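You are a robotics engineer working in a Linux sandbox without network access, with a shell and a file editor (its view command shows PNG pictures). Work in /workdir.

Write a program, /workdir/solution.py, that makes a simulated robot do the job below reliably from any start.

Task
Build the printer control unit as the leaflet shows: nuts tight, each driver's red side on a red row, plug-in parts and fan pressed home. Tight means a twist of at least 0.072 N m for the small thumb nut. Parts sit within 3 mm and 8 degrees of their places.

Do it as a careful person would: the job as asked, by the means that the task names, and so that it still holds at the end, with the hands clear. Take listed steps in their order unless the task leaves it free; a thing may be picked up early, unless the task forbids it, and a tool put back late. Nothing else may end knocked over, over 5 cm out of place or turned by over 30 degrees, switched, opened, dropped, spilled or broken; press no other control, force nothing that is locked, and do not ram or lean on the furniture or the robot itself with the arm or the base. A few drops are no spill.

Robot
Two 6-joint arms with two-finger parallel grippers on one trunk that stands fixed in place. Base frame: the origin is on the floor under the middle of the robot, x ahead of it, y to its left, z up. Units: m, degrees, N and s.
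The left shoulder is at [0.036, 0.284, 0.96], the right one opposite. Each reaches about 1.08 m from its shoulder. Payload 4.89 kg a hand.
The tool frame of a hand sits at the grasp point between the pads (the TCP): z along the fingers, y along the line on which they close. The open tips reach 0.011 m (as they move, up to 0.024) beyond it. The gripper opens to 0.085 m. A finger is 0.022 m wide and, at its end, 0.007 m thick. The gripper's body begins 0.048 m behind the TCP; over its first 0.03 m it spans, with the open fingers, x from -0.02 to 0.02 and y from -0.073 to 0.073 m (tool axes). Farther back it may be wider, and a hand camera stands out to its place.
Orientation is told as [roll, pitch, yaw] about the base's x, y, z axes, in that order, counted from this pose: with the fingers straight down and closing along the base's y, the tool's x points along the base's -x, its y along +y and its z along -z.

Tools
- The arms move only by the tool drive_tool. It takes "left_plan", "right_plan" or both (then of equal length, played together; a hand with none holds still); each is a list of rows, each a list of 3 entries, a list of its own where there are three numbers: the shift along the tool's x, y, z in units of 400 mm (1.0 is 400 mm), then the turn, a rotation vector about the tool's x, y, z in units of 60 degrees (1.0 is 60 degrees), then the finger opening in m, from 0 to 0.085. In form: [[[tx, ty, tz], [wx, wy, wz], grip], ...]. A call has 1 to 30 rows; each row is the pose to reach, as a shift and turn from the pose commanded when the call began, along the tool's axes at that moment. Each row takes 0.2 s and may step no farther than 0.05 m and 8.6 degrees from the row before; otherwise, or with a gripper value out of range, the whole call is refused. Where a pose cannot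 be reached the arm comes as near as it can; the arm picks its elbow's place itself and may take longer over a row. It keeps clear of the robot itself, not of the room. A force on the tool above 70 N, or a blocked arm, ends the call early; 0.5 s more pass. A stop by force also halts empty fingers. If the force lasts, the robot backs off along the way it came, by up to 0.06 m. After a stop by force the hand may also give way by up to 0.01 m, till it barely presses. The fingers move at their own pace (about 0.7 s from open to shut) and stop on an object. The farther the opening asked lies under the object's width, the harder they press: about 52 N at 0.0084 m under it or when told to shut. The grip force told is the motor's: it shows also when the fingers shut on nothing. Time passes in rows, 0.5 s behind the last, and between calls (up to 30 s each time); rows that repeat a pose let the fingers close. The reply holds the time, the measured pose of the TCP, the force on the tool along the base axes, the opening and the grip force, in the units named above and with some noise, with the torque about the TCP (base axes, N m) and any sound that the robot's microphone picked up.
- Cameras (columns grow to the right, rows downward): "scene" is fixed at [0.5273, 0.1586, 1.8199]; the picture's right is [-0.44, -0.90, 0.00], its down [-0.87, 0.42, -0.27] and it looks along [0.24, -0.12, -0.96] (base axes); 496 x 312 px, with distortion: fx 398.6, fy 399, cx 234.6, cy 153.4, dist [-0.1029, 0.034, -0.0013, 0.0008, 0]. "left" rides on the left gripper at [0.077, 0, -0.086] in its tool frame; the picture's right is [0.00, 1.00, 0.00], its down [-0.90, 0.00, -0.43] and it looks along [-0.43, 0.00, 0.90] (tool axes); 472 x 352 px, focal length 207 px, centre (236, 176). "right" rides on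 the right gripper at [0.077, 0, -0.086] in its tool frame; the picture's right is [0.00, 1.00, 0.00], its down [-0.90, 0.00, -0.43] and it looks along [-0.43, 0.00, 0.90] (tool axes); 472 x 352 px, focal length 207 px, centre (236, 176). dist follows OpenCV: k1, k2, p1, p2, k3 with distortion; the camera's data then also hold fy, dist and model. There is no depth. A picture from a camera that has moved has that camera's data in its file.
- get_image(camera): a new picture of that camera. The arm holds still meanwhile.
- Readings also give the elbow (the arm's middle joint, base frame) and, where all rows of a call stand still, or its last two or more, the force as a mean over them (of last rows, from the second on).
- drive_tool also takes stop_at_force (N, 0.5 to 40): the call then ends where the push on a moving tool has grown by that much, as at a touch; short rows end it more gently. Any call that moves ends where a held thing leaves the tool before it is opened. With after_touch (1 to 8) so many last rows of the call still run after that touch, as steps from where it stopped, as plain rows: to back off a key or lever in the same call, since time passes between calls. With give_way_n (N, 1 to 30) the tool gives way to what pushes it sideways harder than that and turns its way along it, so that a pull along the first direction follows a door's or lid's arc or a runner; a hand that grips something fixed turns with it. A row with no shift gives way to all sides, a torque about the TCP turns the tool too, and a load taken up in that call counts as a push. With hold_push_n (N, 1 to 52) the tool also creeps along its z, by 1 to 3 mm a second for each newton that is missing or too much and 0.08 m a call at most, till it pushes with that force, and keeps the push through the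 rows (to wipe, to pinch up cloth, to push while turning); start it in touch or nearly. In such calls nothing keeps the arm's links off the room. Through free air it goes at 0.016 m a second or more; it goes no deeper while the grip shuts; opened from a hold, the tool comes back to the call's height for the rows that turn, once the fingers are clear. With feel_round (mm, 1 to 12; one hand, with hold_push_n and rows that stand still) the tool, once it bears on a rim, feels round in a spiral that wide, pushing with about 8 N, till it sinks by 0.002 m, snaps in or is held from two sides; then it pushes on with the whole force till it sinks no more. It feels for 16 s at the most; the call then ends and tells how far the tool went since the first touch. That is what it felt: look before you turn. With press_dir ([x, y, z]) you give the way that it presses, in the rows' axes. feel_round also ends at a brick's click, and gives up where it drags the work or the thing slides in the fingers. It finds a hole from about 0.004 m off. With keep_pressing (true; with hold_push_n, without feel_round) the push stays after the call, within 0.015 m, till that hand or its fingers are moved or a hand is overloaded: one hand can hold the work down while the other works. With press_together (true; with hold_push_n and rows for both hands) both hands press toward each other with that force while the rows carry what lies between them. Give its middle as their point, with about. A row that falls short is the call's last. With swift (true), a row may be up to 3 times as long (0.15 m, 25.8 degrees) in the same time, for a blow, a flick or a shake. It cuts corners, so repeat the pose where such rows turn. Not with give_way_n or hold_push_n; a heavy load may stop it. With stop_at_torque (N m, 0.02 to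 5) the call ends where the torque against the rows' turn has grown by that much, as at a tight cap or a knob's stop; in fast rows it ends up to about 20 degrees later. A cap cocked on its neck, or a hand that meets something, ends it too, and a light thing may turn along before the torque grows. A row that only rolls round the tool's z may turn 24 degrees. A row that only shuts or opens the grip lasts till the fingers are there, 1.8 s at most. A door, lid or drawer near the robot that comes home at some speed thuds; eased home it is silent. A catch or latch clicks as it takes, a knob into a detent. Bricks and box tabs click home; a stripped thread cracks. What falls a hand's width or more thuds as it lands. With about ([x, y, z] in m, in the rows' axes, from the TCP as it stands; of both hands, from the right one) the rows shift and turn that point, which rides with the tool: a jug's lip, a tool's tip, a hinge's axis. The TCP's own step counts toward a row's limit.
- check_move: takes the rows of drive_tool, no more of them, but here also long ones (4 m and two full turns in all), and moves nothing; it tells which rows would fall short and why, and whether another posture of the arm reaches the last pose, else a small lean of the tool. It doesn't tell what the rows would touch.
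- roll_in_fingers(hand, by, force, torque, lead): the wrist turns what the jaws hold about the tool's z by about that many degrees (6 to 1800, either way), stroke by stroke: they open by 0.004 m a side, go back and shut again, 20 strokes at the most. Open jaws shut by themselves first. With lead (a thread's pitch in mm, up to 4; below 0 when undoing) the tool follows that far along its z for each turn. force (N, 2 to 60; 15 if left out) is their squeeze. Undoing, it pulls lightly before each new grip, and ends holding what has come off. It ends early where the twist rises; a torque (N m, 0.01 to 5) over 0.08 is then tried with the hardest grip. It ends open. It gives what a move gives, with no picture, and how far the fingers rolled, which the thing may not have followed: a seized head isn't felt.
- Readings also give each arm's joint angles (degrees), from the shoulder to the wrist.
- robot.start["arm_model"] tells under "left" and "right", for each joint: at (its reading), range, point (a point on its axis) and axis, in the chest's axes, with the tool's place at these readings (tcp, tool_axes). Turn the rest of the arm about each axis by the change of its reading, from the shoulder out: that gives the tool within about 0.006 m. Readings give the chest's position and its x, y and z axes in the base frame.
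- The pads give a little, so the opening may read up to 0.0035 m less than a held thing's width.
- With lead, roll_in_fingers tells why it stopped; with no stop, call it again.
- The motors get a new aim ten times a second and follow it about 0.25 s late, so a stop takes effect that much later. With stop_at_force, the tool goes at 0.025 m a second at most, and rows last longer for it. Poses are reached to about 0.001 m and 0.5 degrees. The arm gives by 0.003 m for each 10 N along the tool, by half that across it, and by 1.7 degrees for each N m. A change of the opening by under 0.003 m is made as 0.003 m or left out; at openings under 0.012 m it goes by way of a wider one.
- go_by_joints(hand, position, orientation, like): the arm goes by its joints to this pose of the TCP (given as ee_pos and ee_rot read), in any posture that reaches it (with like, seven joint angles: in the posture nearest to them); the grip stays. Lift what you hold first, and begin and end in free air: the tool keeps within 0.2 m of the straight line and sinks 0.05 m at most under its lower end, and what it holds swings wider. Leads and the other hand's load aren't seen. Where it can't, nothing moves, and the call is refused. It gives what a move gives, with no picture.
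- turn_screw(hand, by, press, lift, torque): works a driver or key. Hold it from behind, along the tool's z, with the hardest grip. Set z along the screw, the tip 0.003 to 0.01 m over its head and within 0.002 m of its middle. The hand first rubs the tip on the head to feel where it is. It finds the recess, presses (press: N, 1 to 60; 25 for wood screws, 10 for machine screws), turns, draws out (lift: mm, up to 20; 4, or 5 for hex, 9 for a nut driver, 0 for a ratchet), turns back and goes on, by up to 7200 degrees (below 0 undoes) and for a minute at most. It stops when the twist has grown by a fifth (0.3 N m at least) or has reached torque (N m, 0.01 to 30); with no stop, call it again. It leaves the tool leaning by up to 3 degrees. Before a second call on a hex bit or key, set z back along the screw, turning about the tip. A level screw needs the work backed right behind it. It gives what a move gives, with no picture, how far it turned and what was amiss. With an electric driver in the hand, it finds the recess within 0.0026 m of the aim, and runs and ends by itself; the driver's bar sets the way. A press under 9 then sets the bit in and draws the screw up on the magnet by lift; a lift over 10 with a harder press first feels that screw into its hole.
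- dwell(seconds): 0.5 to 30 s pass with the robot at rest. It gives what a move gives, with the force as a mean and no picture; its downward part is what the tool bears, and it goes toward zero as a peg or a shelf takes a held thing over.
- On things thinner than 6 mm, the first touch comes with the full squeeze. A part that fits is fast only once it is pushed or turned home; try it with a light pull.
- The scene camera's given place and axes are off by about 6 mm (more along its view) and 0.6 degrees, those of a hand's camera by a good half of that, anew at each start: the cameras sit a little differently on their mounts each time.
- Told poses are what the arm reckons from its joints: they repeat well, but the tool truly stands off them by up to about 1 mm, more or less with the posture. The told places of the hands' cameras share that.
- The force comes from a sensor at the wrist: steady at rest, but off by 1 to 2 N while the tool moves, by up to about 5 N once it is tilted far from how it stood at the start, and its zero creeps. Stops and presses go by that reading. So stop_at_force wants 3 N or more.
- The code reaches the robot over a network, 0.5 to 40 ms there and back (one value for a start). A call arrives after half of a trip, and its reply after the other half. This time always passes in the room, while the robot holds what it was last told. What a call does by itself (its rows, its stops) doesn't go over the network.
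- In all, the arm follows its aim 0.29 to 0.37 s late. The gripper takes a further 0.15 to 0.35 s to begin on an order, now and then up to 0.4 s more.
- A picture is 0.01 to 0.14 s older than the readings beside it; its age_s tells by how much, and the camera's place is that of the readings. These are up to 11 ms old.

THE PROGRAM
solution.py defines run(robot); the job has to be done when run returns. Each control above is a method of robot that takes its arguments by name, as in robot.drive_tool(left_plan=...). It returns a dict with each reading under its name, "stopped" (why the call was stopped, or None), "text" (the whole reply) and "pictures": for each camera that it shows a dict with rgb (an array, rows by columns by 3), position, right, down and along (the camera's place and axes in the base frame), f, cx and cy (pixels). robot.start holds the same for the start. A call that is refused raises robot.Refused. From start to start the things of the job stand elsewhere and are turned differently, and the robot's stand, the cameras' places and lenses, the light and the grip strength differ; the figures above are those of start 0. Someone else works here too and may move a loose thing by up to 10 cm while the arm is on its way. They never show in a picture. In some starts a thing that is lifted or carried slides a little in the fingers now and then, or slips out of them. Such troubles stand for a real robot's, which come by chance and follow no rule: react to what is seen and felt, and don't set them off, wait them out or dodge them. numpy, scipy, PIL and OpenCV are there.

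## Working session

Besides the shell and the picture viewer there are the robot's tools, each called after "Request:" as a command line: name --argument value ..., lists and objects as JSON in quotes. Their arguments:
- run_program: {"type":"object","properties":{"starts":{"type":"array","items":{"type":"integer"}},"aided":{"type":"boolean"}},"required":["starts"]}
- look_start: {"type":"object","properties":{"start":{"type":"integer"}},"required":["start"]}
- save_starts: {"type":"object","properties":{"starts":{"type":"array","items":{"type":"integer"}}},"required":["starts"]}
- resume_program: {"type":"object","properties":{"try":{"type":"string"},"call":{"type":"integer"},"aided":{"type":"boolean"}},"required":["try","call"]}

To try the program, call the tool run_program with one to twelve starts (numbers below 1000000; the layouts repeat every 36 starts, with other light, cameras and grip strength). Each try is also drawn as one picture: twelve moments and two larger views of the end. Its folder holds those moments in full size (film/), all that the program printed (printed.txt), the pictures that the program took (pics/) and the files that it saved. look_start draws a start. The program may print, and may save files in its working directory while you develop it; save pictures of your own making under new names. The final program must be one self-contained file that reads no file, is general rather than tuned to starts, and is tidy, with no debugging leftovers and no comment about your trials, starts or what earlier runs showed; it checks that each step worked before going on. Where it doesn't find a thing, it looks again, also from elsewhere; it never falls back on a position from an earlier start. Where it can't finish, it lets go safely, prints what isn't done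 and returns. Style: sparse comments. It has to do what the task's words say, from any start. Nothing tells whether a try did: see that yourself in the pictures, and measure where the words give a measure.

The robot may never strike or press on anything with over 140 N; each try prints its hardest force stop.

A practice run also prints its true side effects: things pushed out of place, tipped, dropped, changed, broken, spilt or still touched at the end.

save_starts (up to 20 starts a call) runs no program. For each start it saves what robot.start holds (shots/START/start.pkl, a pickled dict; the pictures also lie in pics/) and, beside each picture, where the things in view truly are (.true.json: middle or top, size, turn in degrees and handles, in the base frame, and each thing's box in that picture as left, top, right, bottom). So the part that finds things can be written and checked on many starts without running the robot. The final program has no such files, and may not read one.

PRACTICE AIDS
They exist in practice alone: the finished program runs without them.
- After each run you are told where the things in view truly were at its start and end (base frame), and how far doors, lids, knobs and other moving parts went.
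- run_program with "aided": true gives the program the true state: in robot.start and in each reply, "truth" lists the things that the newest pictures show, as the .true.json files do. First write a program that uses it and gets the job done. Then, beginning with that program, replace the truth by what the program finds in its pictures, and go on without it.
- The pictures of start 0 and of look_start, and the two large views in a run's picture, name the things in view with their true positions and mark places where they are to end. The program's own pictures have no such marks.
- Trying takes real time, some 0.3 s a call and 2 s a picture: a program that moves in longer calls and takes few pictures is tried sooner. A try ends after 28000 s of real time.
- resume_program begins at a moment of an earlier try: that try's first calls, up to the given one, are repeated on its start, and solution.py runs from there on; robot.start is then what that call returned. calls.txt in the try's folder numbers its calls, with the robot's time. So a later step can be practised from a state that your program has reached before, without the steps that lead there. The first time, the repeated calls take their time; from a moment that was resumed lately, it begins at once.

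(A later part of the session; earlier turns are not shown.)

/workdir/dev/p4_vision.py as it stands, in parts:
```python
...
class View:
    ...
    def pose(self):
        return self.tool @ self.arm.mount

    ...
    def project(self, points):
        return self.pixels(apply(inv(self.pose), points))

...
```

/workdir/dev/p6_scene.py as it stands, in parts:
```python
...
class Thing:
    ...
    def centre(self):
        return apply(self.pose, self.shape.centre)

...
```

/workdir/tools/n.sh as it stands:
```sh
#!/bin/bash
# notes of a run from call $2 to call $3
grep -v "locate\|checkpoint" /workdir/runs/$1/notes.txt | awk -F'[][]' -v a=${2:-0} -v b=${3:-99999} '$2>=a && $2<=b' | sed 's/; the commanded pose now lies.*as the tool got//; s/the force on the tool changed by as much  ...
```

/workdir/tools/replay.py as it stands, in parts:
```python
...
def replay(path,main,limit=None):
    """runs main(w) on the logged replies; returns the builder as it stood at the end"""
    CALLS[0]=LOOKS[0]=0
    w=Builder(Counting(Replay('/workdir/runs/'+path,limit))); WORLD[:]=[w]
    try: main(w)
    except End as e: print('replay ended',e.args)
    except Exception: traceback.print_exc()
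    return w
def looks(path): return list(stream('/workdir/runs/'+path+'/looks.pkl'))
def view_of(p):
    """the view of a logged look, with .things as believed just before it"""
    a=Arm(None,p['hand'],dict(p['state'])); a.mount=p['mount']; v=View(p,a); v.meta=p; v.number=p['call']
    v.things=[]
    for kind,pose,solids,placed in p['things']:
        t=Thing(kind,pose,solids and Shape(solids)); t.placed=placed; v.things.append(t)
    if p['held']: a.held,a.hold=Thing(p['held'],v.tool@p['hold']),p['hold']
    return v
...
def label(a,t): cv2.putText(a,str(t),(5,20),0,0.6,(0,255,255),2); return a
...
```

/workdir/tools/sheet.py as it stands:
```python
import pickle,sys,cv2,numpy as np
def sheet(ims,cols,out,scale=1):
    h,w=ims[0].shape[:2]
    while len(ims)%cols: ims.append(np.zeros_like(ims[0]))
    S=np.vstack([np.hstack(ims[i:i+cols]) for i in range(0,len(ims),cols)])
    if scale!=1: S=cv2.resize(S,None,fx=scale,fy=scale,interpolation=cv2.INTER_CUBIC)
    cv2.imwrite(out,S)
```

```bash
cd /workdir && tools/n.sh 031_start47 100 420 150 | sed 's/the twist at the wrist rose to the torque asked for/T/' | grep -v "| roll\|descent\|grip width" | head -90
```

```text
[122] dragged [7.1 0.6 0.6] 12.1
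[126] === slot 0 standoff
[137] hold standoff 23 q 0.24 0.24 moved [-0.  0. -0.] [ 0. -0.  0.] w 12.9
[139] hold standoff 24 q 0.31 0.31 moved [-0.1  0.  -0. ] [ 0.  0. -0.] w 12.9
[140] touch standoff 0.0 rise -1.0 [-0.  -0.3]
[142] === slot 1 standoff
[152] hold standoff 26 q 0.57 0.57 moved [-0.3 -0.1 -0. ] [-0. -0. -0.] w 12.9
[154] hold standoff 27 q 0.61 0.61 moved [-0.1 -0.   0.1] [-0.  0. -0.] w 12.9
[155] touch standoff 0.0 rise -1.4 [-0.4 -0.1]
[157] === slot 2 standoff
[168] hold standoff 29 q 0.55 0.55 moved [-0.2 -0.  -0. ] [0. 0. 0.] w 12.9
[170] hold standoff 30 q 0.52 0.52 moved [ 0.2 -0.   0.1] [-0.  0.  0.] w 12.9
[171] touch standoff 0.0 rise -0.2 [ 0.  -0.3]
[173] === slot 3 standoff
[186] hold standoff 33 q 0.32 0.32 moved [-0.2  0.  -0. ] [-0. -0.  0.] w 12.9
[188] hold standoff 34 q 0.34 0.34 moved [-0.1  0.   0. ] [-0.  0.  0.] w 12.9
[189] touch standoff 0.0 rise -0.2 [-0.4 -0.5]
[191] === slot 4 board
[201] hold board 36 q 0.59 0.59 moved [-0.1 -0.1  0.5] [0.3 0.1 0. ] w 56.2
[203] hold board 37 q 0.59 0.59 moved [ 0.  0. -0.] [ 0.1 -0.  -0. ] w 56.2
[207] touch board 0.0 rise 0.4 [ 0.2 -0.3]
[209] === slot 5 nut
[219] hold nut 39 q 0.62 0.62 moved [ 0.5 -0.   0.3] [-0.  0.  0.] w 16.0
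[221] hold nut 40 q 0.6 0.6 moved [ 0.  -0.   0.1] [0. 0. 0.] w 16.0
[222] touch nut 0.0 rise 3.3 [ 0.1 -0. ]
[225]    caught [-2.1  4.1  0.5] 0.0
[228] rolled 360.0 None [-0.8 -0.4  0. ] z 815.3
[230] rolled 1050.0 None [0.4 0.4 0. ] z 807.7
[232] rolled 793.0 T [0.  0.2 0. ] z 809.4
[235] probe nut 0.5
[239] rolled 1.0 T [ 0.2 -0.2  0. ] z 809.6
[239] === slot 6 nut
[253]   second look [0.29, 0.47, 0.45, 0.45] 1.0
[254] hold nut 43 q 0.29 0.45 moved [-0.1  0.  -0. ] [0. 0. 0.] w 15.6
[256] hold nut 45 q 0.42 0.42 moved [ 0.9 -0.   0.4] [ 0.  0. -0.] w 15.6
[258] hold nut 46 q 0.39 0.39 moved [-0.7  0.  -0.1] [0. 0. 0.] w 15.6
[260] touch nut 0.0 rise 3.5 [0.1 0.2]
[263]    caught [-3.   2.8  0.6] 0.2
[266] rolled 360.0 None [-0.5  0.   0. ] z 812.1
[268] rolled 870.0 None [-0.8 -1.1  0. ] z 809.1
[270] rolled 900.0 None [1.2 0.5 0. ] z 810.0
[272] rolled 19.0 T [-0.7  0.1  0. ] z 810.7
[275] probe nut 0.6
[279] rolled 0.0 T [-0.2  0.1  0. ] z 809.5
[279] === slot 7 nut
[293] hold nut 49 q 0.31 0.31 moved [1.9 0.  0.6] [-0.  0.  0.] w 16.0
[295] hold nut 50 q 0.33 0.33 moved [0.5 0.  0.2] [-0.  0.  0.] w 16.0
[296] touch nut 0.0 rise 4.3 [ 0.4 -0.4]
[299]    caught [-0.2 -0.   0.2] -0.5
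[300]    | stopped in row 3: it sank and bears again, or is held from two sides ['the right tool went since the first touch: [-0.0028, -0.0006, -0.006
[300]   felt: rise -1.8
[303]    caught [-1.7  3.  -0.1] -0.9
[306] rolled 360.0 None [-0.4 -0.6  0. ] z 809.5
[308] rolled 1040.0 None [-0.2  0.1  0. ] z 813.7
[310] rolled 900.0 None [ 0.6 -0.8  0. ] z 809.2
[312] rolled 900.0 None [-0.9  1.4  0. ] z 810.8
[314] rolled 900.0 None [ 0.6 -0.7  0. ] z 812.7
[317] probe nut -0.1
[321] rolled 90.0 None [1.7 0.2 0. ] z 809.8
[323] rolled 930.0 None [-1.9  0.7  0. ] z 809.3
[325] rolled 900.0 None [ 0.6 -0.8  0. ] z 810.0
[327] rolled 900.0 None [ 0.4 -0.7  0. ] z 810.2
[329] rolled 900.0 None [-0.4  0.7  0. ] z 812.6
[332] probe nut -0.1
[336] rolled 90.0 None [-0.3 -1.6  0. ] z 810.0
[338] rolled 930.0 None [0.1 1.4 0. ] z 809.9
[339] rolled -300.0 it has come off its thread and is still held [0.1 0.  0. ] z 814.8
[342] SETBACK nut Setback('it is not home') fill 
[349] === slot 7 nut
[360] hold nut 52 q 0.38 0.38 moved [-0.3 -0.  -0.1] [ 0. -0. -0.] w 16.0
[362] hold nut 53 q 0.38 0.38 moved [-0.2 -0.  -0. ] [ 0. -0.  0.] w 16.0
[366] touch nut 0.0 rise 4.9 [0.1 0.3]
[369]    caught [0.5 1.4 1. ] 0.7
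[370]    | stopped in row 3: it sank and bears again, or is held from two sides ['the right tool went since the first touch: [-0.0026, -0.0005, -0.006
[370]   felt: rise -1.2
[373]    caught [-2.4  1.5  0.4] 0.5
[376] rolled 360.0 None [-1.6 -0.2  0. ] z 809.7
[378] rolled 1050.0 None [0.8 0.  0. ] z 810.3
[380] rolled 910.0 None [ 0.2 -0.3  0. ] z 812.4
[382] rolled 900.0 None [-0.6 -0.6  0. ] z 810.3
[384] rolled 900.0 None [1.2 0.  0. ] z 810.5
[387] probe nut 0.1
[391] rolled 90.0 None [-0.2 -0.5  0. ] z 811.0
[393] rolled 930.0 None [0.2 0.7 0. ] z 809.7
[395] rolled 900.0 None [0.9 0.4 0. ] z 810.2
[397] rolled 900.0 None [-1.8 -0.3  0. ] z 809.9
[399] rolled 900.0 None [1.3 0.7 0. ] z 810.9
[402] probe nut -0.0
[406] rolled 90.0 None [ 0.6 -0.2  0. ] z 810.1
[408] rolled 930.0 None [ 0.1 -0.9  0. ] z 811.9
```

```bash
cd /workdir && cat tools/lib.py | head -60; tools/n.sh 031_start47 30 62 150; tools/n.sh 031_start47 279 294 150; cat > /tmp/a.py <<'EOF'
exec(open('/workdir/tools/replay.py').read())
L=looks('031_start47')
ims=[]
for p in L:
    if 279<p['call']<296 or 349<p['call']<361 or p['call'] in (219,):
        v=view_of(p)
        if p['held']: t=v.arm.held
        else: t=min([t for t in v.things if t.kind=='nut' and not t.placed],key=lambda t:np.linalg.norm(t.centre-v.tool[:3,3]))
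        c=v.project(t.centre); print(p['call'],p['held'],t.centre.round(3),t.pose[2,:3].round(2))
        x,y=c.astype(int); x=np.clip(x,40,432); y=np.clip(y,40,312)
        a=cv2.resize(v.rgb[y-40:y+40,x-40:x+40,::-1],None,fx=4,fy=4,interpolation=cv2.INTER_CUBIC)
        ims.append(label(np.ascontiguousarray(a),p['call']))
while len(ims)%4: ims.append(ims[0]*0)
cv2.imwrite('/workdir/v/a.png',np.vstack([np.hstack(ims[i:i+4]) for i in range(0,len(ims),4)]))
EOF
python3 /tmp/a.py
```

```text
import sys,pickle,glob,time
sys.path.insert(0,'/workdir/tools')
from sheet import sheet
for _f in sorted(glob.glob('/workdir/dev/p[1-9]_*.py')): exec(compile(open(_f).read(),_f,'exec'),globals())
np.set_printoptions(precision=4,suppress=True,linewidth=200)
def load(path):
    L=pickle.load(open(path,'rb')); rd={}; rd.update(L[0]['state']); arms={h:Arm(None,h,rd) for h in HANDS}; views=[]; truth=[]
    for p in L:
        rd.update(p['state']); v=View(p,arms[p['hand']]); v.meta=p; views.append(v)
        if 'mount' in p: arms[p['hand']].mount=p['mount']
        tr=p.get('truth') or []
        for t in tr['things'] if isinstance(tr,dict) else tr:
            if not any(u['name']==t['name'] and u['centre']==t['centre'] for u in truth): truth.append(t)
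    return arms,views,truth
def overlay(view,things,c=None,half=60,s=4,gain=1.3,found=True,flip=True):
    """things: (shape, pose in base)"""
    things=[(sh,inv(view.pose)@T) for sh,T in things]
    if c is None: c=view.pixels(apply(things[0][1],things[0][0].centre))
    hx,hy=(half,half) if np.isscalar(half) else half
    o=np.round(c).astype(int)-(hx,hy); o=np.clip(o,-300,450)
    a=cv2.copyMakeBorder(np.clip(view.rgb,0,255),500,500,500,500,0)[o[1]+500:o[1]+500+2*hy,o[0]+500:o[0]+500+2*hx,::-1]
    a=(255*(a/255.)**(1/gain)).astype(np.uint8)
    a=np.ascontiguousarray(cv2.resize(a,None,fx=s,fy=s,interpolation=cv2.INTER_CUBIC))
    for i,(sh,T) in enumerate(things):
        P,uv,n,w,cl=find_edges(view,sh,T,things[:i]+things[i+1:],2)
        if not len(P): continue
        for q,r,k in zip(view.pixels(apply(T,P)),uv,cl):
            cv2.circle(a,tuple(np.round(((q-o+0.5)*s-0.5)*16).astype(int)),14,(255,0,255),-1,cv2.LINE_AA,4)
            if found and k>0.3: cv2.circle(a,tuple(np.round(((r-o+0.5)*s-0.5)*16).astype(int)),10,(255,255,0),-1,cv2.LINE_AA,4)
    return np.ascontiguousarray(a[::-1,::-1]) if flip else a
def signmap(v):
    col=np.array([(0,0,255),(255,80,0),(0,255,0),(0,255,255),(0,120,255),(255,255,255),(90,0,90)],np.float32)
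    a=np.einsum('khw,kc->hwc',v.signs[:7]/255,col)+(1-v.free)[...,None]*60
    return np.ascontiguousarray(np.clip(a,0,255).astype(np.uint8)[::-1,::-1])
def raw(v): return np.ascontiguousarray(np.clip(v.rgb,0,255).astype(np.uint8)[::-1,::-1,::-1])

NAMES={'power supply':'supply','printer mainboard':'board','nylon standoff':'standoff','small thumb nut':'nut','stepper driver':'driver','red fuse':'red fuse','blue fuse':'blue fuse','yellow relay':'relay','green terminal plug':'plug','orange fan bridge':'fan','grey parts caddy':'caddy'}
def truth_of(v):
    tr=v.meta.get('truth') or []
    return tr['things'] if isinstance(tr,dict) else tr
def grid(ims,cols):
    while len(ims)%cols: ims.append(np.zeros_like(ims[0]))
    cv2.imwrite('/workdir/v/a.png',np.vstack([np.hstack(ims[i:i+cols]) for i in range(0,len(ims),cols)]))
def offline(path):
    arms,views,truth=load(path); w=Workcell.__new__(Workcell); w.arms=list(arms.values()); w.scene=Scene(); w.sweep=lambda:views[:12]
    for a in w.arms: a.mount=CAMERA
    w.survey(); return w,views,truth
def truth_in(views):
    out=[]
    for v in views:
        for t in truth_of(v):
            if not any(u['name']==t['name'] and u['centre']==t['centre'] for u in out): out.append(t)
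    return out
def tilt(T): return np.degrees(np.arccos(np.clip(T[2,2],-1,1)))
def desc(t): return f"{t.kind}@{t.centre.round(3)} tilt {tilt(t.pose):.0f}"+(f" m{t.merit:.0f} s{t.share:.2f} q{t.quality:.2f} n{len(t.views)}" if hasattr(t,'merit') else '')
def last(): return sorted(glob.glob('/workdir/runs/*'))[-1]
def inhand(v,half=45,s=4,hold=None,**k):
    return overlay(v,[(SHAPES[v.meta['held']],v.tool@(v.meta['hold'] if hold is None else hold))],half=half,s=s,**k)
[31] descent standoff set lowest False touched False early -0.7 [-0.2 -0.4  0.5]
[33] grip width 12.9 of 12.9
[45] descent nut set lowest False touched False early 0.3 [0.2 0.3 0.3]
[47] grip width 16.0 of 15.6
[49]    | stopped in row 5: the held thing left the tool 
[49] SETBACK None Setback('the right arm did not arrive: stopped in row 5: the held thing left the tool; the commanded pose is now the measured one') 
[50] lost nut
[52] site [ 0.7878 -0.0496  0.729 ] ['fan', 'driver', 'nut', 'nut']
[57] descent nut set lowest False touched False early 0.0 [ 0.3 -0.2  0.2]
[59] grip width 16.0 of 15.6
[279]    | roll_in_fingers the twist at the wrist rose to the torque asked for 
[279] rolled 0.0 the twist at the wrist rose to the torque asked for [-0.2  0.1  0. ] z 809.5
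[279] === slot 7 nut
[288] descent nut set lowest False touched False early 0.6 [-0.4  0.7  0.2]
[290] grip width 16.0 of 15.6
[293] hold nut 49 q 0.31 0.31 moved [1.9 0.  0.6] [-0.  0.  0.] w 16.0
219 nut [0.763 0.031 0.8  ] [ 0. -0.  1.]
282 None [ 0.733 -0.232  0.735] [ 0.01  0.   -1.  ]
285 None [ 0.733 -0.232  0.735] [-0.   -0.02  1.  ]
293 nut [ 0.778 -0.127  0.8  ] [-0.01 -0.    1.  ]
295 nut [ 0.779 -0.125  0.794] [-0.01 -0.    1.  ]
351 None [ 0.772 -0.212  0.736] [ 0. -0.  1.]
360 nut [ 0.778 -0.126  0.801] [ 0.01 -0.    1.  ]
```

View /workdir/v/a.png

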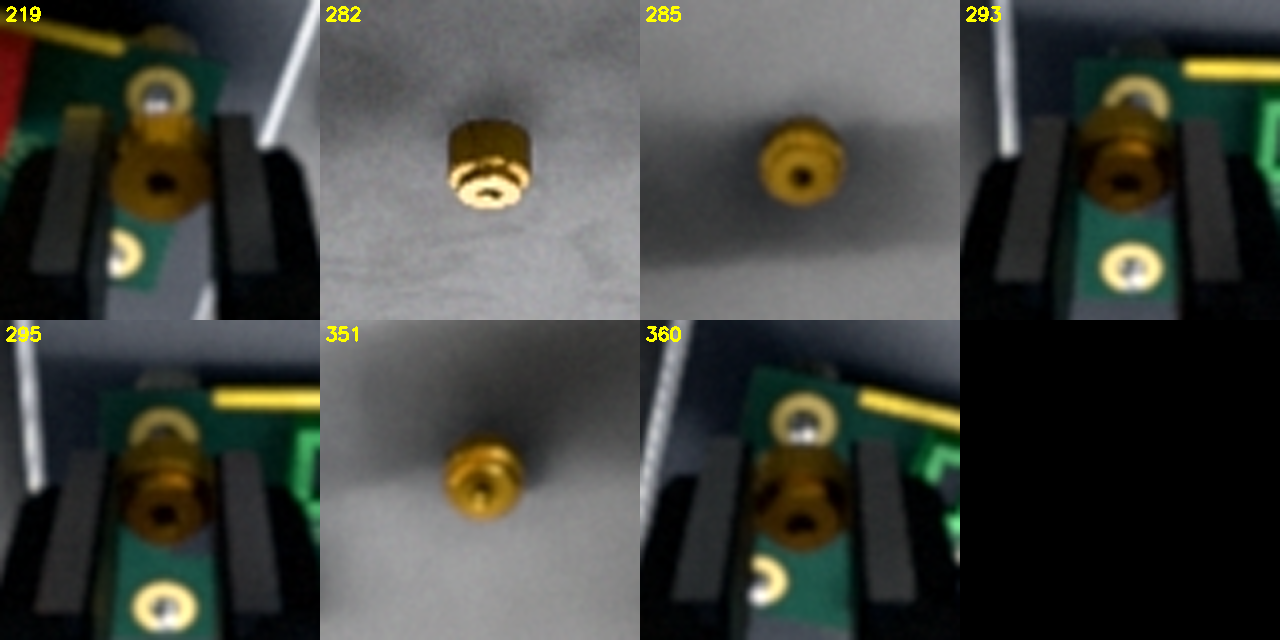

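```bash
cd /workdir; wc -l dev/p*.py; cat dev/p6_scene.py
```

```text
    78 dev/p1_geo.py
   147 dev/p2_shape.py
   142 dev/p3_models.py
   285 dev/p4_vision.py
   185 dev/p5_arm.py
   409 dev/p6_scene.py
   104 dev/p7_grasps.py
   585 dev/p8_job.py
   443 dev/p9_build.py
  2378 total
# ---------------------------------------------------------------- what lies where

DEBUG = __import__('collections').deque(maxlen=3)
NOTE = print
LANDMARK = {'supply': 'warm', 'board': 'blue'}
RIDERS = {'supply': ('standoff', 'nut'), 'board': tuple(SOCKETS)}
MOUNT_SPREADS = np.repeat((3 * MM, 0.35 * DEG), 3)
ANY_TURN = Rotation.from_quat(np.random.default_rng(0).normal(size=(700, 4))).as_matrix()


class Thing:
    def __init__(self, kind, pose, shape=None):
        self.kind, self.pose, self.shape = kind, pose, shape or SHAPES[kind]
        self.placed, self.failures, self.views, self.quality = False, 0, [], 1

    @property
    def centre(self):
        return apply(self.pose, self.shape.centre)

    @property
    def solid(self):
        return self.shape, self.pose

    def distance(self, points):
        return self.shape.distance(apply(inv(self.pose), points))

    def perched(self, scene):
        """Whether it is a small part that has fallen on the unit."""
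        return self.shape.radius < 0.03 and self.centre[2] > scene.table + 0.033


@functools.lru_cache
def resting_turns(kind, rest=0):
    up, step = RESTS[kind][rest], 3 if SHAPES[kind].radius > 0.08 else 10
    lying = Rotation.align_vectors([Z], [up])[0].as_matrix()
    yaws = [0] if kind in ROUND and abs(up[2]) == 1 else range(0, 360, step)
    return np.array([rot(Z * yaw * DEG) @ lying for yaw in yaws])


def guesses(kind, turns, view, sign, blob, floor, aloft=False):
    """Poses of a thing, one for each turn, that put its patch of that sign on the blob.

    The thing rests on the floor given; if it is aloft, the patch itself is at that height.
    """
    shape = SHAPES[kind]
    poses = np.tile(np.eye(4), (len(turns), 1, 1))
    poses[:, :3, :3] = turns
    poses[:, :3, 3] = view.on_plane(blob.mean(0), floor) - turns @ shape.centre
    poses[:, 2, 3] = floor - (turns[:, 2] @ shape.corners.T).min(1)
    for _ in range(2):
        counts = skin_counts(shape, poses, view) * (SIGN_OF[shape.skin[2]] == SIGNS.index(sign))
        middle = counts @ shape.skin[0] / np.maximum(counts.sum(1, keepdims=True), 1e-6)
        middle = np.einsum('nij,nj->ni', turns, middle) + poses[:, :3, 3]
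        poses[:, :3, 3] += view.on_plane(np.tile(blob.mean(0), (len(turns), 1)), floor if aloft else middle[:, 2]) - middle
    return poses


def best_of(shape, poses, views, count):
    """The poses that agree best, leaving out near copies of a better one."""
    chosen = []
    for T in poses[np.argsort(-agreement(shape, poses, views)[0])[:25 * count]]:
        if len(chosen) < count and all(gap(T, other)[0] > 15 or gap(T, other)[1] > 60 for other in chosen):
            chosen.append(T)
    return chosen


def nearest_views(views, point, count):
    seeing = [view for view in views if view.shows(point, 8 * MM)]
    return sorted(seeing, key=lambda view: np.linalg.norm(view.pose[:3, 3] - point))[:count]


class Scene:
    """The table, the line where the leaflets stand, and the things in front of them."""

    def __init__(self):
        self.things, self.recent, self.table, self.front, self.back, self.sides = [], [], None, None, None, None

    def all(self, *kinds):
        return [thing for thing in self.things if thing.kind in kinds]

    def one(self, kind):
        return next(iter(self.all(kind)), None)

    def loose(self, kind):
        return [thing for thing in self.all(kind) if not thing.placed]

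    def others(self, thing):
        return [other.solid for other in self.things if other is not thing]

    def room(self, shape, T, skip=()):
        """The least distance in mm from a shape to the things and the leaflets; 30 at most."""
        corners, into = apply(T, shape.corners), inv(T)
        least = min(30 * MM, self.back - corners[:, 0].max())
        for thing in self.things:
            if thing not in skip and shape.distance(apply(into, thing.centre)) < thing.shape.radius + max(least, 0):
                dots = apply(into @ thing.pose, thing.shape.dots)
                dots = dots[(np.abs(dots - shape.centre) < shape.extent + max(least, 0)).all(1)]
                least = min(least, thing.distance(corners).min(), shape.distance(dots).min(initial=1))
        return least / MM

    def height(self, shape, T):
        """How many mm a shape stays above the table."""
        return (apply(T, shape.corners)[:, 2].min() - self.table) / MM

    def find_large(self, kind, sign, views, floors):
        shape, turns, found = SHAPES[kind], resting_turns(kind), []
        for view in views:
            for blob in sorted(view.blobs(sign), key=len)[-8:]:
                where = view.on_plane(blob.mean(0), np.mean(floors))
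                if len(blob) > 30 and where[0] < (self.back or 1.2) and abs(where[1]) < 0.7:
                    poses = np.concatenate([guesses(kind, turns, view, sign, blob, floor) for floor in floors])
                    found += best_of(shape, poses, [view], len(floors))
        if not found:
            return None
        lift, lean = (1, 0) if len(floors) == 1 else (6, 5 * (kind == 'board'))
        results = [climb(shape, T, nearest_views(views, apply(T, shape.centre), 5), (4, 4, lift, lean, lean, 2), 5 + lean)
                   for T in best_of(shape, np.array(found), views, 5)]
        T, _, share = max(results, key=lambda result: result[1])
        return T if share > 0.25 else None

    def shift(self, thing, T):
        """Gives a thing a new pose; what is built on the supply goes along."""
        change = T @ inv(thing.pose)
        for other in self.things:
            if other is thing or thing.placed and other.placed:
                other.pose = change @ other.pose

    def locate(self, thing, view, held=()):
        """Measures the supply or the board in a picture, along with the parts that sit on it; tells whether it was found."""
        def fitted(T):
            solids = {other: (other.shape, T @ inv(thing.pose) @ other.pose) if other.placed and thing.placed else other.solid
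                      for other in self.things if other is not thing}
            riding = [solids.pop(rider) for rider in riders]
            return refine(thing.shape, T, [view], (3, 3, 1, lean, lean, 1.5), [*solids.values(), *held], None, (6, 4, 2.5, 2), riding)

        riders = [other for other in self.things if other.placed and other.kind in RIDERS[thing.kind]]
        lean = 0.15 if thing.placed else 1
        fit = near = fitted(thing.pose)
        if near.quality < 0.5:
            starts = [thing.pose @ frame(axis * step * MM) for axis in (X, Y) for step in (-14, -7, 7, 14)]
            T = self.find_large(thing.kind, LANDMARK[thing.kind], [view], [thing.pose[2, 3]])
            starts += [T] * int(T is not None and not (thing.placed and gap(T, thing.pose)[1] > 60))
            fit = max([near] + [fitted(T) for T in starts], key=lambda fit: fit.support * (1.2 if fit is near else 1))
        DEBUG.append(('locate', thing.kind, fit.quality, fit.support, gap(fit.pose, thing.pose)))
        if fit.quality > 0.36 and fit.support > (20 if gap(fit.pose, thing.pose)[0] < 3 else 60):
            self.shift(thing, fit.pose)
            thing.views = [view]
            return True
        return False

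    def plan_view(self, views, image, height, scale):
        """The mean of image(view) over the views, laid flat at a height; also the x and y of rows and columns."""
        xs, ys = np.arange(0.55, 1.25, scale), np.arange(-0.6, 0.7, scale)
        points = np.stack([*np.meshgrid(xs, ys, indexing='ij'), np.full((len(xs), len(ys)), height)], -1)
        total, weight = np.zeros((2, len(xs), len(ys)), np.float32)
        for view in views:
            uv = view.project(points)
            free = cv2.erode(view.free * (view.painted(self.others(None)) < 0), np.ones((7, 7), np.uint8))
            say = view.sample(free, uv) / np.linalg.norm(points - view.pose[:3, 3], axis=-1) ** 4
            total, weight = total + say * view.sample(image(view), uv), weight + say
        return (total / np.maximum(weight, 1e-6)).astype(np.float32), xs, ys

    def find_bounds(self, views):
        """The white feet of the leaflets make one long bright step across the table, and its front edge another."""
        def steps(view):
            return np.clip(-cv2.Sobel(np.log(view.image[..., 0] + 20), -1, 0, 1, ksize=5) / -40, -1, 1)

        plan, xs, _ = self.plan_view(views, steps, self.table, 2 * MM)
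        depths = apply(self.one('supply').pose, SHAPES['supply'].corners)[:, 0]
        self.back = xs[(plan.mean(1) * (xs > depths.max() - 0.01)).argmax()]
        self.front = xs[(np.abs(np.median(plan, 1)) * (xs < min(depths.min() + 0.02, self.back - 0.2))).argmax()]

    def find_caddy(self, views):
        """The caddy is as grey as the table, but its slots and the sides of its blocks are dark."""
        def grooves(view):
            light = np.log(cv2.GaussianBlur(view.image[..., 0], (0, 0), 0.7) + 20)
            grey = 1 - cv2.dilate(view.signs[:5].max(0), np.ones((9, 9), np.uint8)) / np.float32(255)
            return np.minimum(cv2.morphologyEx(light, cv2.MORPH_BLACKHAT, np.ones((9, 9), np.uint8)), 0.6) * grey

        shape, scale, half = SHAPES['caddy'], 2.5 * MM, 42
        plan, xs, ys = self.plan_view(views, grooves, self.table + 10 * MM, scale)
        plan[xs > self.back - 0.01] = 0
        grid = np.stack([*np.mgrid[-half:half + 1, -half:half + 1] * scale, np.full((2 * half + 1,) * 2, 10 * MM)], -1)
        blocks = (shape.distance(grid) < 0).astype(np.float32)
        plate = (shape.distance(grid - Z * 8 * MM) < 0).astype(np.float32)
        pattern, found = blocks - plate * blocks.sum() / plate.sum(), []
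        for yaw in range(0, 360, 3):
            turned = cv2.warpAffine(pattern, cv2.getRotationMatrix2D((half, half), yaw, 1), pattern.shape)
            _, score, _, (column, row) = cv2.minMaxLoc(cv2.filter2D(plan, -1, turned, borderType=cv2.BORDER_CONSTANT))
            found.append((score, frame([xs[row], ys[column], self.table], rot(Z * yaw * DEG))))
        fits = [refine(shape, T, nearest_views(views, T[:3, 3], 3), (4, 4, 0.5, 0.1, 0.1, 3), self.others(None), reaches=(5, 4, 3, 2))
                for _, T in sorted(found, key=lambda entry: -entry[0])[:6]]
        best = max(fits, key=lambda fit: fit.support)
        if best.quality > 0.25:
            self.things.append(Thing('caddy', best.pose))

    def floors(self, view, blob):
        """The heights of the surfaces that a small thing seen at a blob may lie on."""
        floors = [self.table]
        for kind, levels in (('caddy', (5, 12)), ('supply', (DECK,)), ('board', (PCB_TOP, SOCKET_TOP))):
            for thing, level in itertools.product(self.all(kind), levels):
                floor = thing.pose[2, 3] + level * MM
                if (np.abs(apply(inv(thing.pose), view.on_plane(blob.mean(0), floor + 6 * MM))[:2]) < thing.shape.half[0, :2] + 0.02).all():
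                    floors.append(floor)
        return [floor for floor in floors if floor == max(floors) or not self.hidden(view.pose, view.on_plane(blob.mean(0), floor + 10 * MM))]

    def triangulate(self, view, sign, blob):
        """The height at which the latest pictures from elsewhere show a blob's colour on its line of sight, and those pictures."""
        heights = self.table + np.arange(0, 0.09, 0.002)
        points = view.on_plane(np.tile(blob.mean(0), (len(heights), 1)), heights)
        others = [other for other in self.recent if unit(other.pose[:3, 3] - points[25]) @ unit(view.pose[:3, 3] - points[25]) < 0.97]
        votes = np.array([other.sample(cv2.blur((other.signs[SIGNS.index(sign)] > 127).astype(np.float32), (11, 11)),
                                       other.project(points)[None])[0] for other in others]).reshape(-1, len(heights))
        best = votes.sum(0).argmax()
        return heights[best], [other for other, vote in zip(others, votes) if vote[best] > 0.3]

    def on_caddy(self, thing):
        return not thing.perched(self) and thing.shape.radius < 0.03 and any(
            caddy.distance(thing.centre * (1, 1, 0) + Z * self.table) < 4 * MM for caddy in self.all('caddy'))

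    def lodged(self, thing):
        """Whether a plug-in part stands upright in the caddy, where it may sit tight."""
        return thing.kind not in STANDING and thing.pose[2, 2] > 0.8 and self.on_caddy(thing)

    def on_unit(self, view, blob):
        """Whether a blob is seen against the supply, the board or what is built on them."""
        return any(self.accounts(thing, view, blob, 3) > 0.5 for thing in self.all(*LANDMARK))

    def hidden(self, camera, point):
        """Whether something stands between a camera and what lies at a point."""
        to = apply(inv(camera), point)
        solids = [(thing.shape, inv(camera) @ thing.pose) for thing in self.things if np.linalg.norm(thing.centre - point) > 8 * MM]
        return first_hit(solids, unit(to)[None])[0][0] < np.linalg.norm(to) - 10 * MM

    def exposure(self, camera, thing):
        """The share of a thing that no other thing hides from a camera."""
        to = apply(inv(camera) @ thing.pose, thing.shape.dots[::len(thing.shape.dots) // 40])
        depths = first_hit([(shape, inv(camera) @ T) for shape, T in self.others(thing)], unit(to))[0]
        return np.mean(depths > np.linalg.norm(to, axis=1) - 10 * MM)

    def witnesses(self, views, point, count=3):
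        return nearest_views([view for view in views if not self.hidden(view.pose, point)], point, count)

    def weigh(self, kind, T, views, leaning):
        """A thing fitted to the views by colour and then by outline, with a merit for how well it fits and rests."""
        shape, give = SHAPES[kind], np.array((2, 2, 3, 12, 12, 6) if leaning else (2, 2, 0.3, 1, 1, 6))
        T = climb(shape, T, views, give * 0.8, 5 if leaning else 3, 48 if leaning else 24)[0]
        near = [thing.solid for thing in self.things if thing.distance(apply(T, shape.centre)) < 0.04]
        fit = refine(shape, T, views, give, near, reaches=(2.5, 2))
        (score,), (area,) = agreement(shape, fit.pose[None], views)
        thing = Thing(kind, fit.pose)
        thing.views, thing.share, thing.quality = views, score / max(area, 1), fit.quality
        afloat = abs(min(self.room(shape, fit.pose), self.height(shape, fit.pose))) * (fit.pose[2, 2] < 0.95 or kind in ROUND)
        usual = abs(fit.pose[2, :3] @ RESTS[kind][0]) > 0.9 and fit.pose[2, 2] > -0.5
        thing.merit = (score + 3 * fit.support - 1.2 * fit.length) / len(views) + 25 * usual - 20 * max(afloat - 1, 0)
        return thing

    def identify(self, sign, view, blob, views, tries=3, kinds=None):
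        """The thing that best explains a blob, or an unknown obstacle, or None."""
        found, floors = [], self.floors(view, blob)
        uneven = floors != [self.table]
        height, partners = self.triangulate(view, sign, blob) if kinds and uneven else (None, [])
        for floor, kind in itertools.product([height] if partners else floors, kinds or SUSPECTS[sign]):
            point = view.on_plane(blob.mean(0), floor + 8 * MM)
            seeing = [view] + (partners[::-1] or [other for other in self.witnesses(views, point) if other is not view])[:2]
            choices = [resting_turns(kind, rest) for rest, up in enumerate(RESTS[kind]) if up[2] < 1 or kind not in FUSES or uneven]
            for rest, choice in enumerate(choices + [ANY_TURN] * (uneven and tries > 3)):
                poses = guesses(kind, choice, view, sign, blob, floor, bool(partners))
                for T in best_of(SHAPES[kind], poses, seeing, tries - 1 if rest in (0, len(choices)) else 1):
                    search = ((12, 12, 0, 0, 0, 15), 6, 48) if kind == 'fan' else ((1.5, 1.5, 0, 0, 0, 5), 2, 20)
                    T, score, _ = climb(SHAPES[kind], T, seeing, *search)
                    found.append((score / len(seeing) * (1 if rest else 1.3), kind, T, seeing))
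        found.sort(key=lambda entry: -entry[0])
        found = [self.weigh(kind, T, seeing, leaning) for score, kind, T, seeing in found[:tries] if score > 0
                 for leaning in {False, uneven}]
        thing = max(found, key=lambda thing: thing.merit, default=None)
        DEBUG.append((sign, len(blob), found, thing and self.accounts(thing, view, blob, 1.2)))
        if thing and thing.merit > 35 and thing.share > 0.18 and thing.quality > 0.3 and self.accounts(thing, view, blob, 1.2) > 0.75:
            return thing
        spread = view.on_plane(blob, self.table + 10 * MM)
        (x, y), sides, yaw = cv2.minAreaRect((spread[:, :2] / MM).astype(np.float32))
        if sign != 'bright' and min(sides) > 14 and not uneven and not kinds:
            shape = Shape([box('table', 0, 0, *sides, 0, 28, trust=0)])
            return Thing('other', frame([x * MM, y * MM, self.table], rot(Z * yaw * DEG)), shape)
        return None

    @staticmethod
    def accounts(thing, view, blob, slack):
        """The share of a blob's pixels that look at a thing, or past it by less than slack mm."""
        eye, radius = view.pose[:3, 3], thing.shape.radius + slack * MM
        rays = view.rays(blob[::1 + len(blob) // 40].astype(float)) @ view.pose[:3, :3].T
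        nearest = rays @ (thing.centre - eye)
        if np.linalg.norm(eye + rays * nearest[:, None] - thing.centre, axis=1).min() > radius:
            return 0
        depths = nearest[:, None] + np.arange(-radius, radius, 1.5 * slack * MM)
        return (thing.distance(eye + rays[:, None] * depths[..., None]).min(1) < slack * MM).mean()

    def take_in(self, views, wanted=None):
        """Adds what these views show that is not known yet; on the unit itself, only things of the wanted kind."""
        blobs = [(sign, view, blob) for view in views for sign in SUSPECTS for blob in view.blobs(sign)]
        blobs = [(sign, view, blob, view.on_plane(blob.mean(0), self.table + 6 * MM)) for sign, view, blob in blobs]
        blobs.sort(key=lambda b: (list(SUSPECTS).index(b[0]), not b[1].shows(b[3], 12 * MM), -len(b[2])))
        for sign, view, blob, where in blobs:
            on_unit = self.on_unit(view, blob)
            where = view.on_plane(blob.mean(0), self.table + 0.05) if on_unit else where
            distance = np.linalg.norm(view.pose[:3, 3] - where)
            area = len(blob) * (distance / view.f / MM) ** 2
            inside = self.front - 0.02 < where[0] < self.back - 4 * MM and abs(where[1]) < 0.66
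            if not inside or distance > (0.42 if len(views) > 1 else 0.3) or area < 30 or not view.shows(where, 12 * MM * (len(views) == 1)):
                continue
            known = [thing for thing in self.things if thing.kind not in ('caddy', 'rest', *LANDMARK) and not (on_unit and thing.placed)]
            if any(self.accounts(thing, view, blob, 3) > 0.5 for thing in known):
                continue
            if on_unit:
                thing = wanted in SUSPECTS[sign] and self.identify(sign, view, blob, [], 6, [wanted])
            else:
                thing = self.on_table(view, sign, blob, views) and self.identify(sign, view, blob, views)
            if thing:
                self.things.append(thing)

    def review(self, view, target=None, wanted=None):
        """Forgets the loose things that have gone, measures the target anew, and adds what has turned up."""
        if target and target.kind in LANDMARK:
            if not self.locate(target, view):
                raise Moved(f'the {target.kind} is not where it was')
            target = None
        if target and self.on_caddy(target):
            caddy = self.one('caddy')
            fit = refine(caddy.shape, caddy.pose, [view], (4, 4, 0.2, 0.1, 0.1, 3), self.others(caddy), reaches=(6, 4, 3, 2))
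            caddy.pose = fit.pose if fit.quality > 0.3 else caddy.pose
        if target and target.perched(self):
            wanted = target.kind
        if wanted:
            base = next(thing for thing in self.all('board') + self.all('supply') if thing.placed)
            if view.shows(base.centre) and np.linalg.norm(base.centre - view.pose[:3, 3]) < 0.25:
                self.locate(base, view)
            view.discount([thing.solid for thing in self.things if thing.placed or thing.kind == 'board'])
            self.recent = self.recent[-3:] + [view]
        for thing in [thing for thing in self.things if thing.kind not in FIXTURES + ('board',) and not thing.placed]:
            near = np.linalg.norm(thing.centre - view.pose[:3, 3]) < 0.25
            if thing is target or near and view.shows(thing.centre, 10 * MM) and not self.hidden(view.pose, thing.centre):
                blobs = [(sign, blob) for sign in SUSPECTS if thing.kind in SUSPECTS[sign] for blob in view.blobs(sign)
                         if self.accounts(thing, view, blob, 4) > 0.4]
                if not blobs or thing is target:
                    self.things.remove(thing)
                if blobs and thing is target:
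                    sign, blob = max(blobs, key=lambda entry: len(entry[1]) * (thing.kind != 'driver' or entry[0] == 'blue'))
                    unmoved = agreement(thing.shape, thing.pose[None], [view])[0][0] > 0
                    better = self.identify(sign, view, blob, thing.views * int(unmoved), 6, wanted and [wanted])
                    if better and better.kind != 'other':
                        vars(thing).update(vars(better), failures=thing.failures)
                    else:
                        thing.failures += 1
                    if thing.failures < 5:
                        self.things.append(thing)
        self.things = [thing for thing in self.things if thing.kind != 'other' or not view.shows(thing.centre, thing.shape.radius)
                       or np.linalg.norm(thing.centre - view.pose[:3, 3]) > 0.25 or self.hidden(view.pose, thing.centre + Z * 0.02)]
        self.take_in([view], wanted)

    def on_table(self, view, sign, blob, views):
        """Whether other views show the blob's colour at the same place, unlike things on the floor."""
        points = view.on_plane(np.tile(blob[len(blob) // 2], (12, 1)), self.table + np.linspace(0, 0.06, 12))
        others = [other for other in self.witnesses(views, points[1], count=4) if other is not view]
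        votes = [other.sample(cv2.dilate(other.signs[SIGNS.index(sign)], np.ones((7, 7), np.uint8)), other.project(points)[None])[0]
                 for other in others]
        return not others or np.mean(votes, 0).max() > 75


def turned_round(view, T):
    """Whether a driver, seen along its rows, shows its red side where the pose T has the black one."""
    end = np.sign(apply(inv(T), view.pose[:3, 3])[1]) * 10.25
    red, black = (view.sample(view.signs[SIGNS.index('red')], view.project(apply(T, points * MM))[None]).mean() / 255
                  for side in BOTH for points in [np.array([(side * x, end, z) for x in (5.7, 6.35, 7) for z in (1, 2, 3, 4)])])
    return black > max(red, 0.35)


def find_mount(view):
    """How a camera sits on its hand, from where it sees the fingers."""
    def fit(start, reaches):
        result = Fit([(view, view.gripper, lambda x: inv(nudged(start, x)), [])], MOUNT_SPREADS, reaches)
        return result.support, nudged(start, result.x)

    starts = [shifted(CAMERA, CAMERA[:3, :3] @ offset * MM) for offset in itertools.product((-6, -3, 0, 3, 6), (-4, 0, 4), (-4, 0, 4))]
    return fit(max((fit(start, (4, 3)) for start in starts), key=lambda result: result[0])[1], (3, 2))[1]


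def calibrate(views, things):
    """Refines the cameras' mounts together with the poses of large, level things that several views show."""
    arms = list(dict.fromkeys(view.arm for view in views))

    def mount(arm, x):
        return nudged(arm.mount, x[6 * arms.index(arm):])

    def pose(thing, x):
        k = 6 * len(arms) + 4 * things.index(thing)
        return nudged(thing.pose, np.concatenate([x[k:k + 3], Z * x[k + 3]]))

    terms = [(view, view.gripper, lambda x, arm=arm: inv(mount(arm, x)), [])
             for arm in arms for view in [view for view in views if view.arm is arm][:3]]
    terms += [(view, thing.shape, lambda x, v=view, t=thing: inv(v.tool @ mount(v.arm, x)) @ pose(t, x),
               [other.solid for other in things if other is not thing])
              for thing in things for view in views if np.linalg.norm(view.pose[:3, 3] - thing.centre) < 0.36]
    x = Fit(terms, np.concatenate([MOUNT_SPREADS] * len(arms) + [[3 * MM] * 3 + [DEG]] * len(things)), (4, 3, 2, 2)).x
    for thing in things:
        thing.pose = pose(thing, x)
    for arm in arms:
        arm.mount = mount(arm, x)
```

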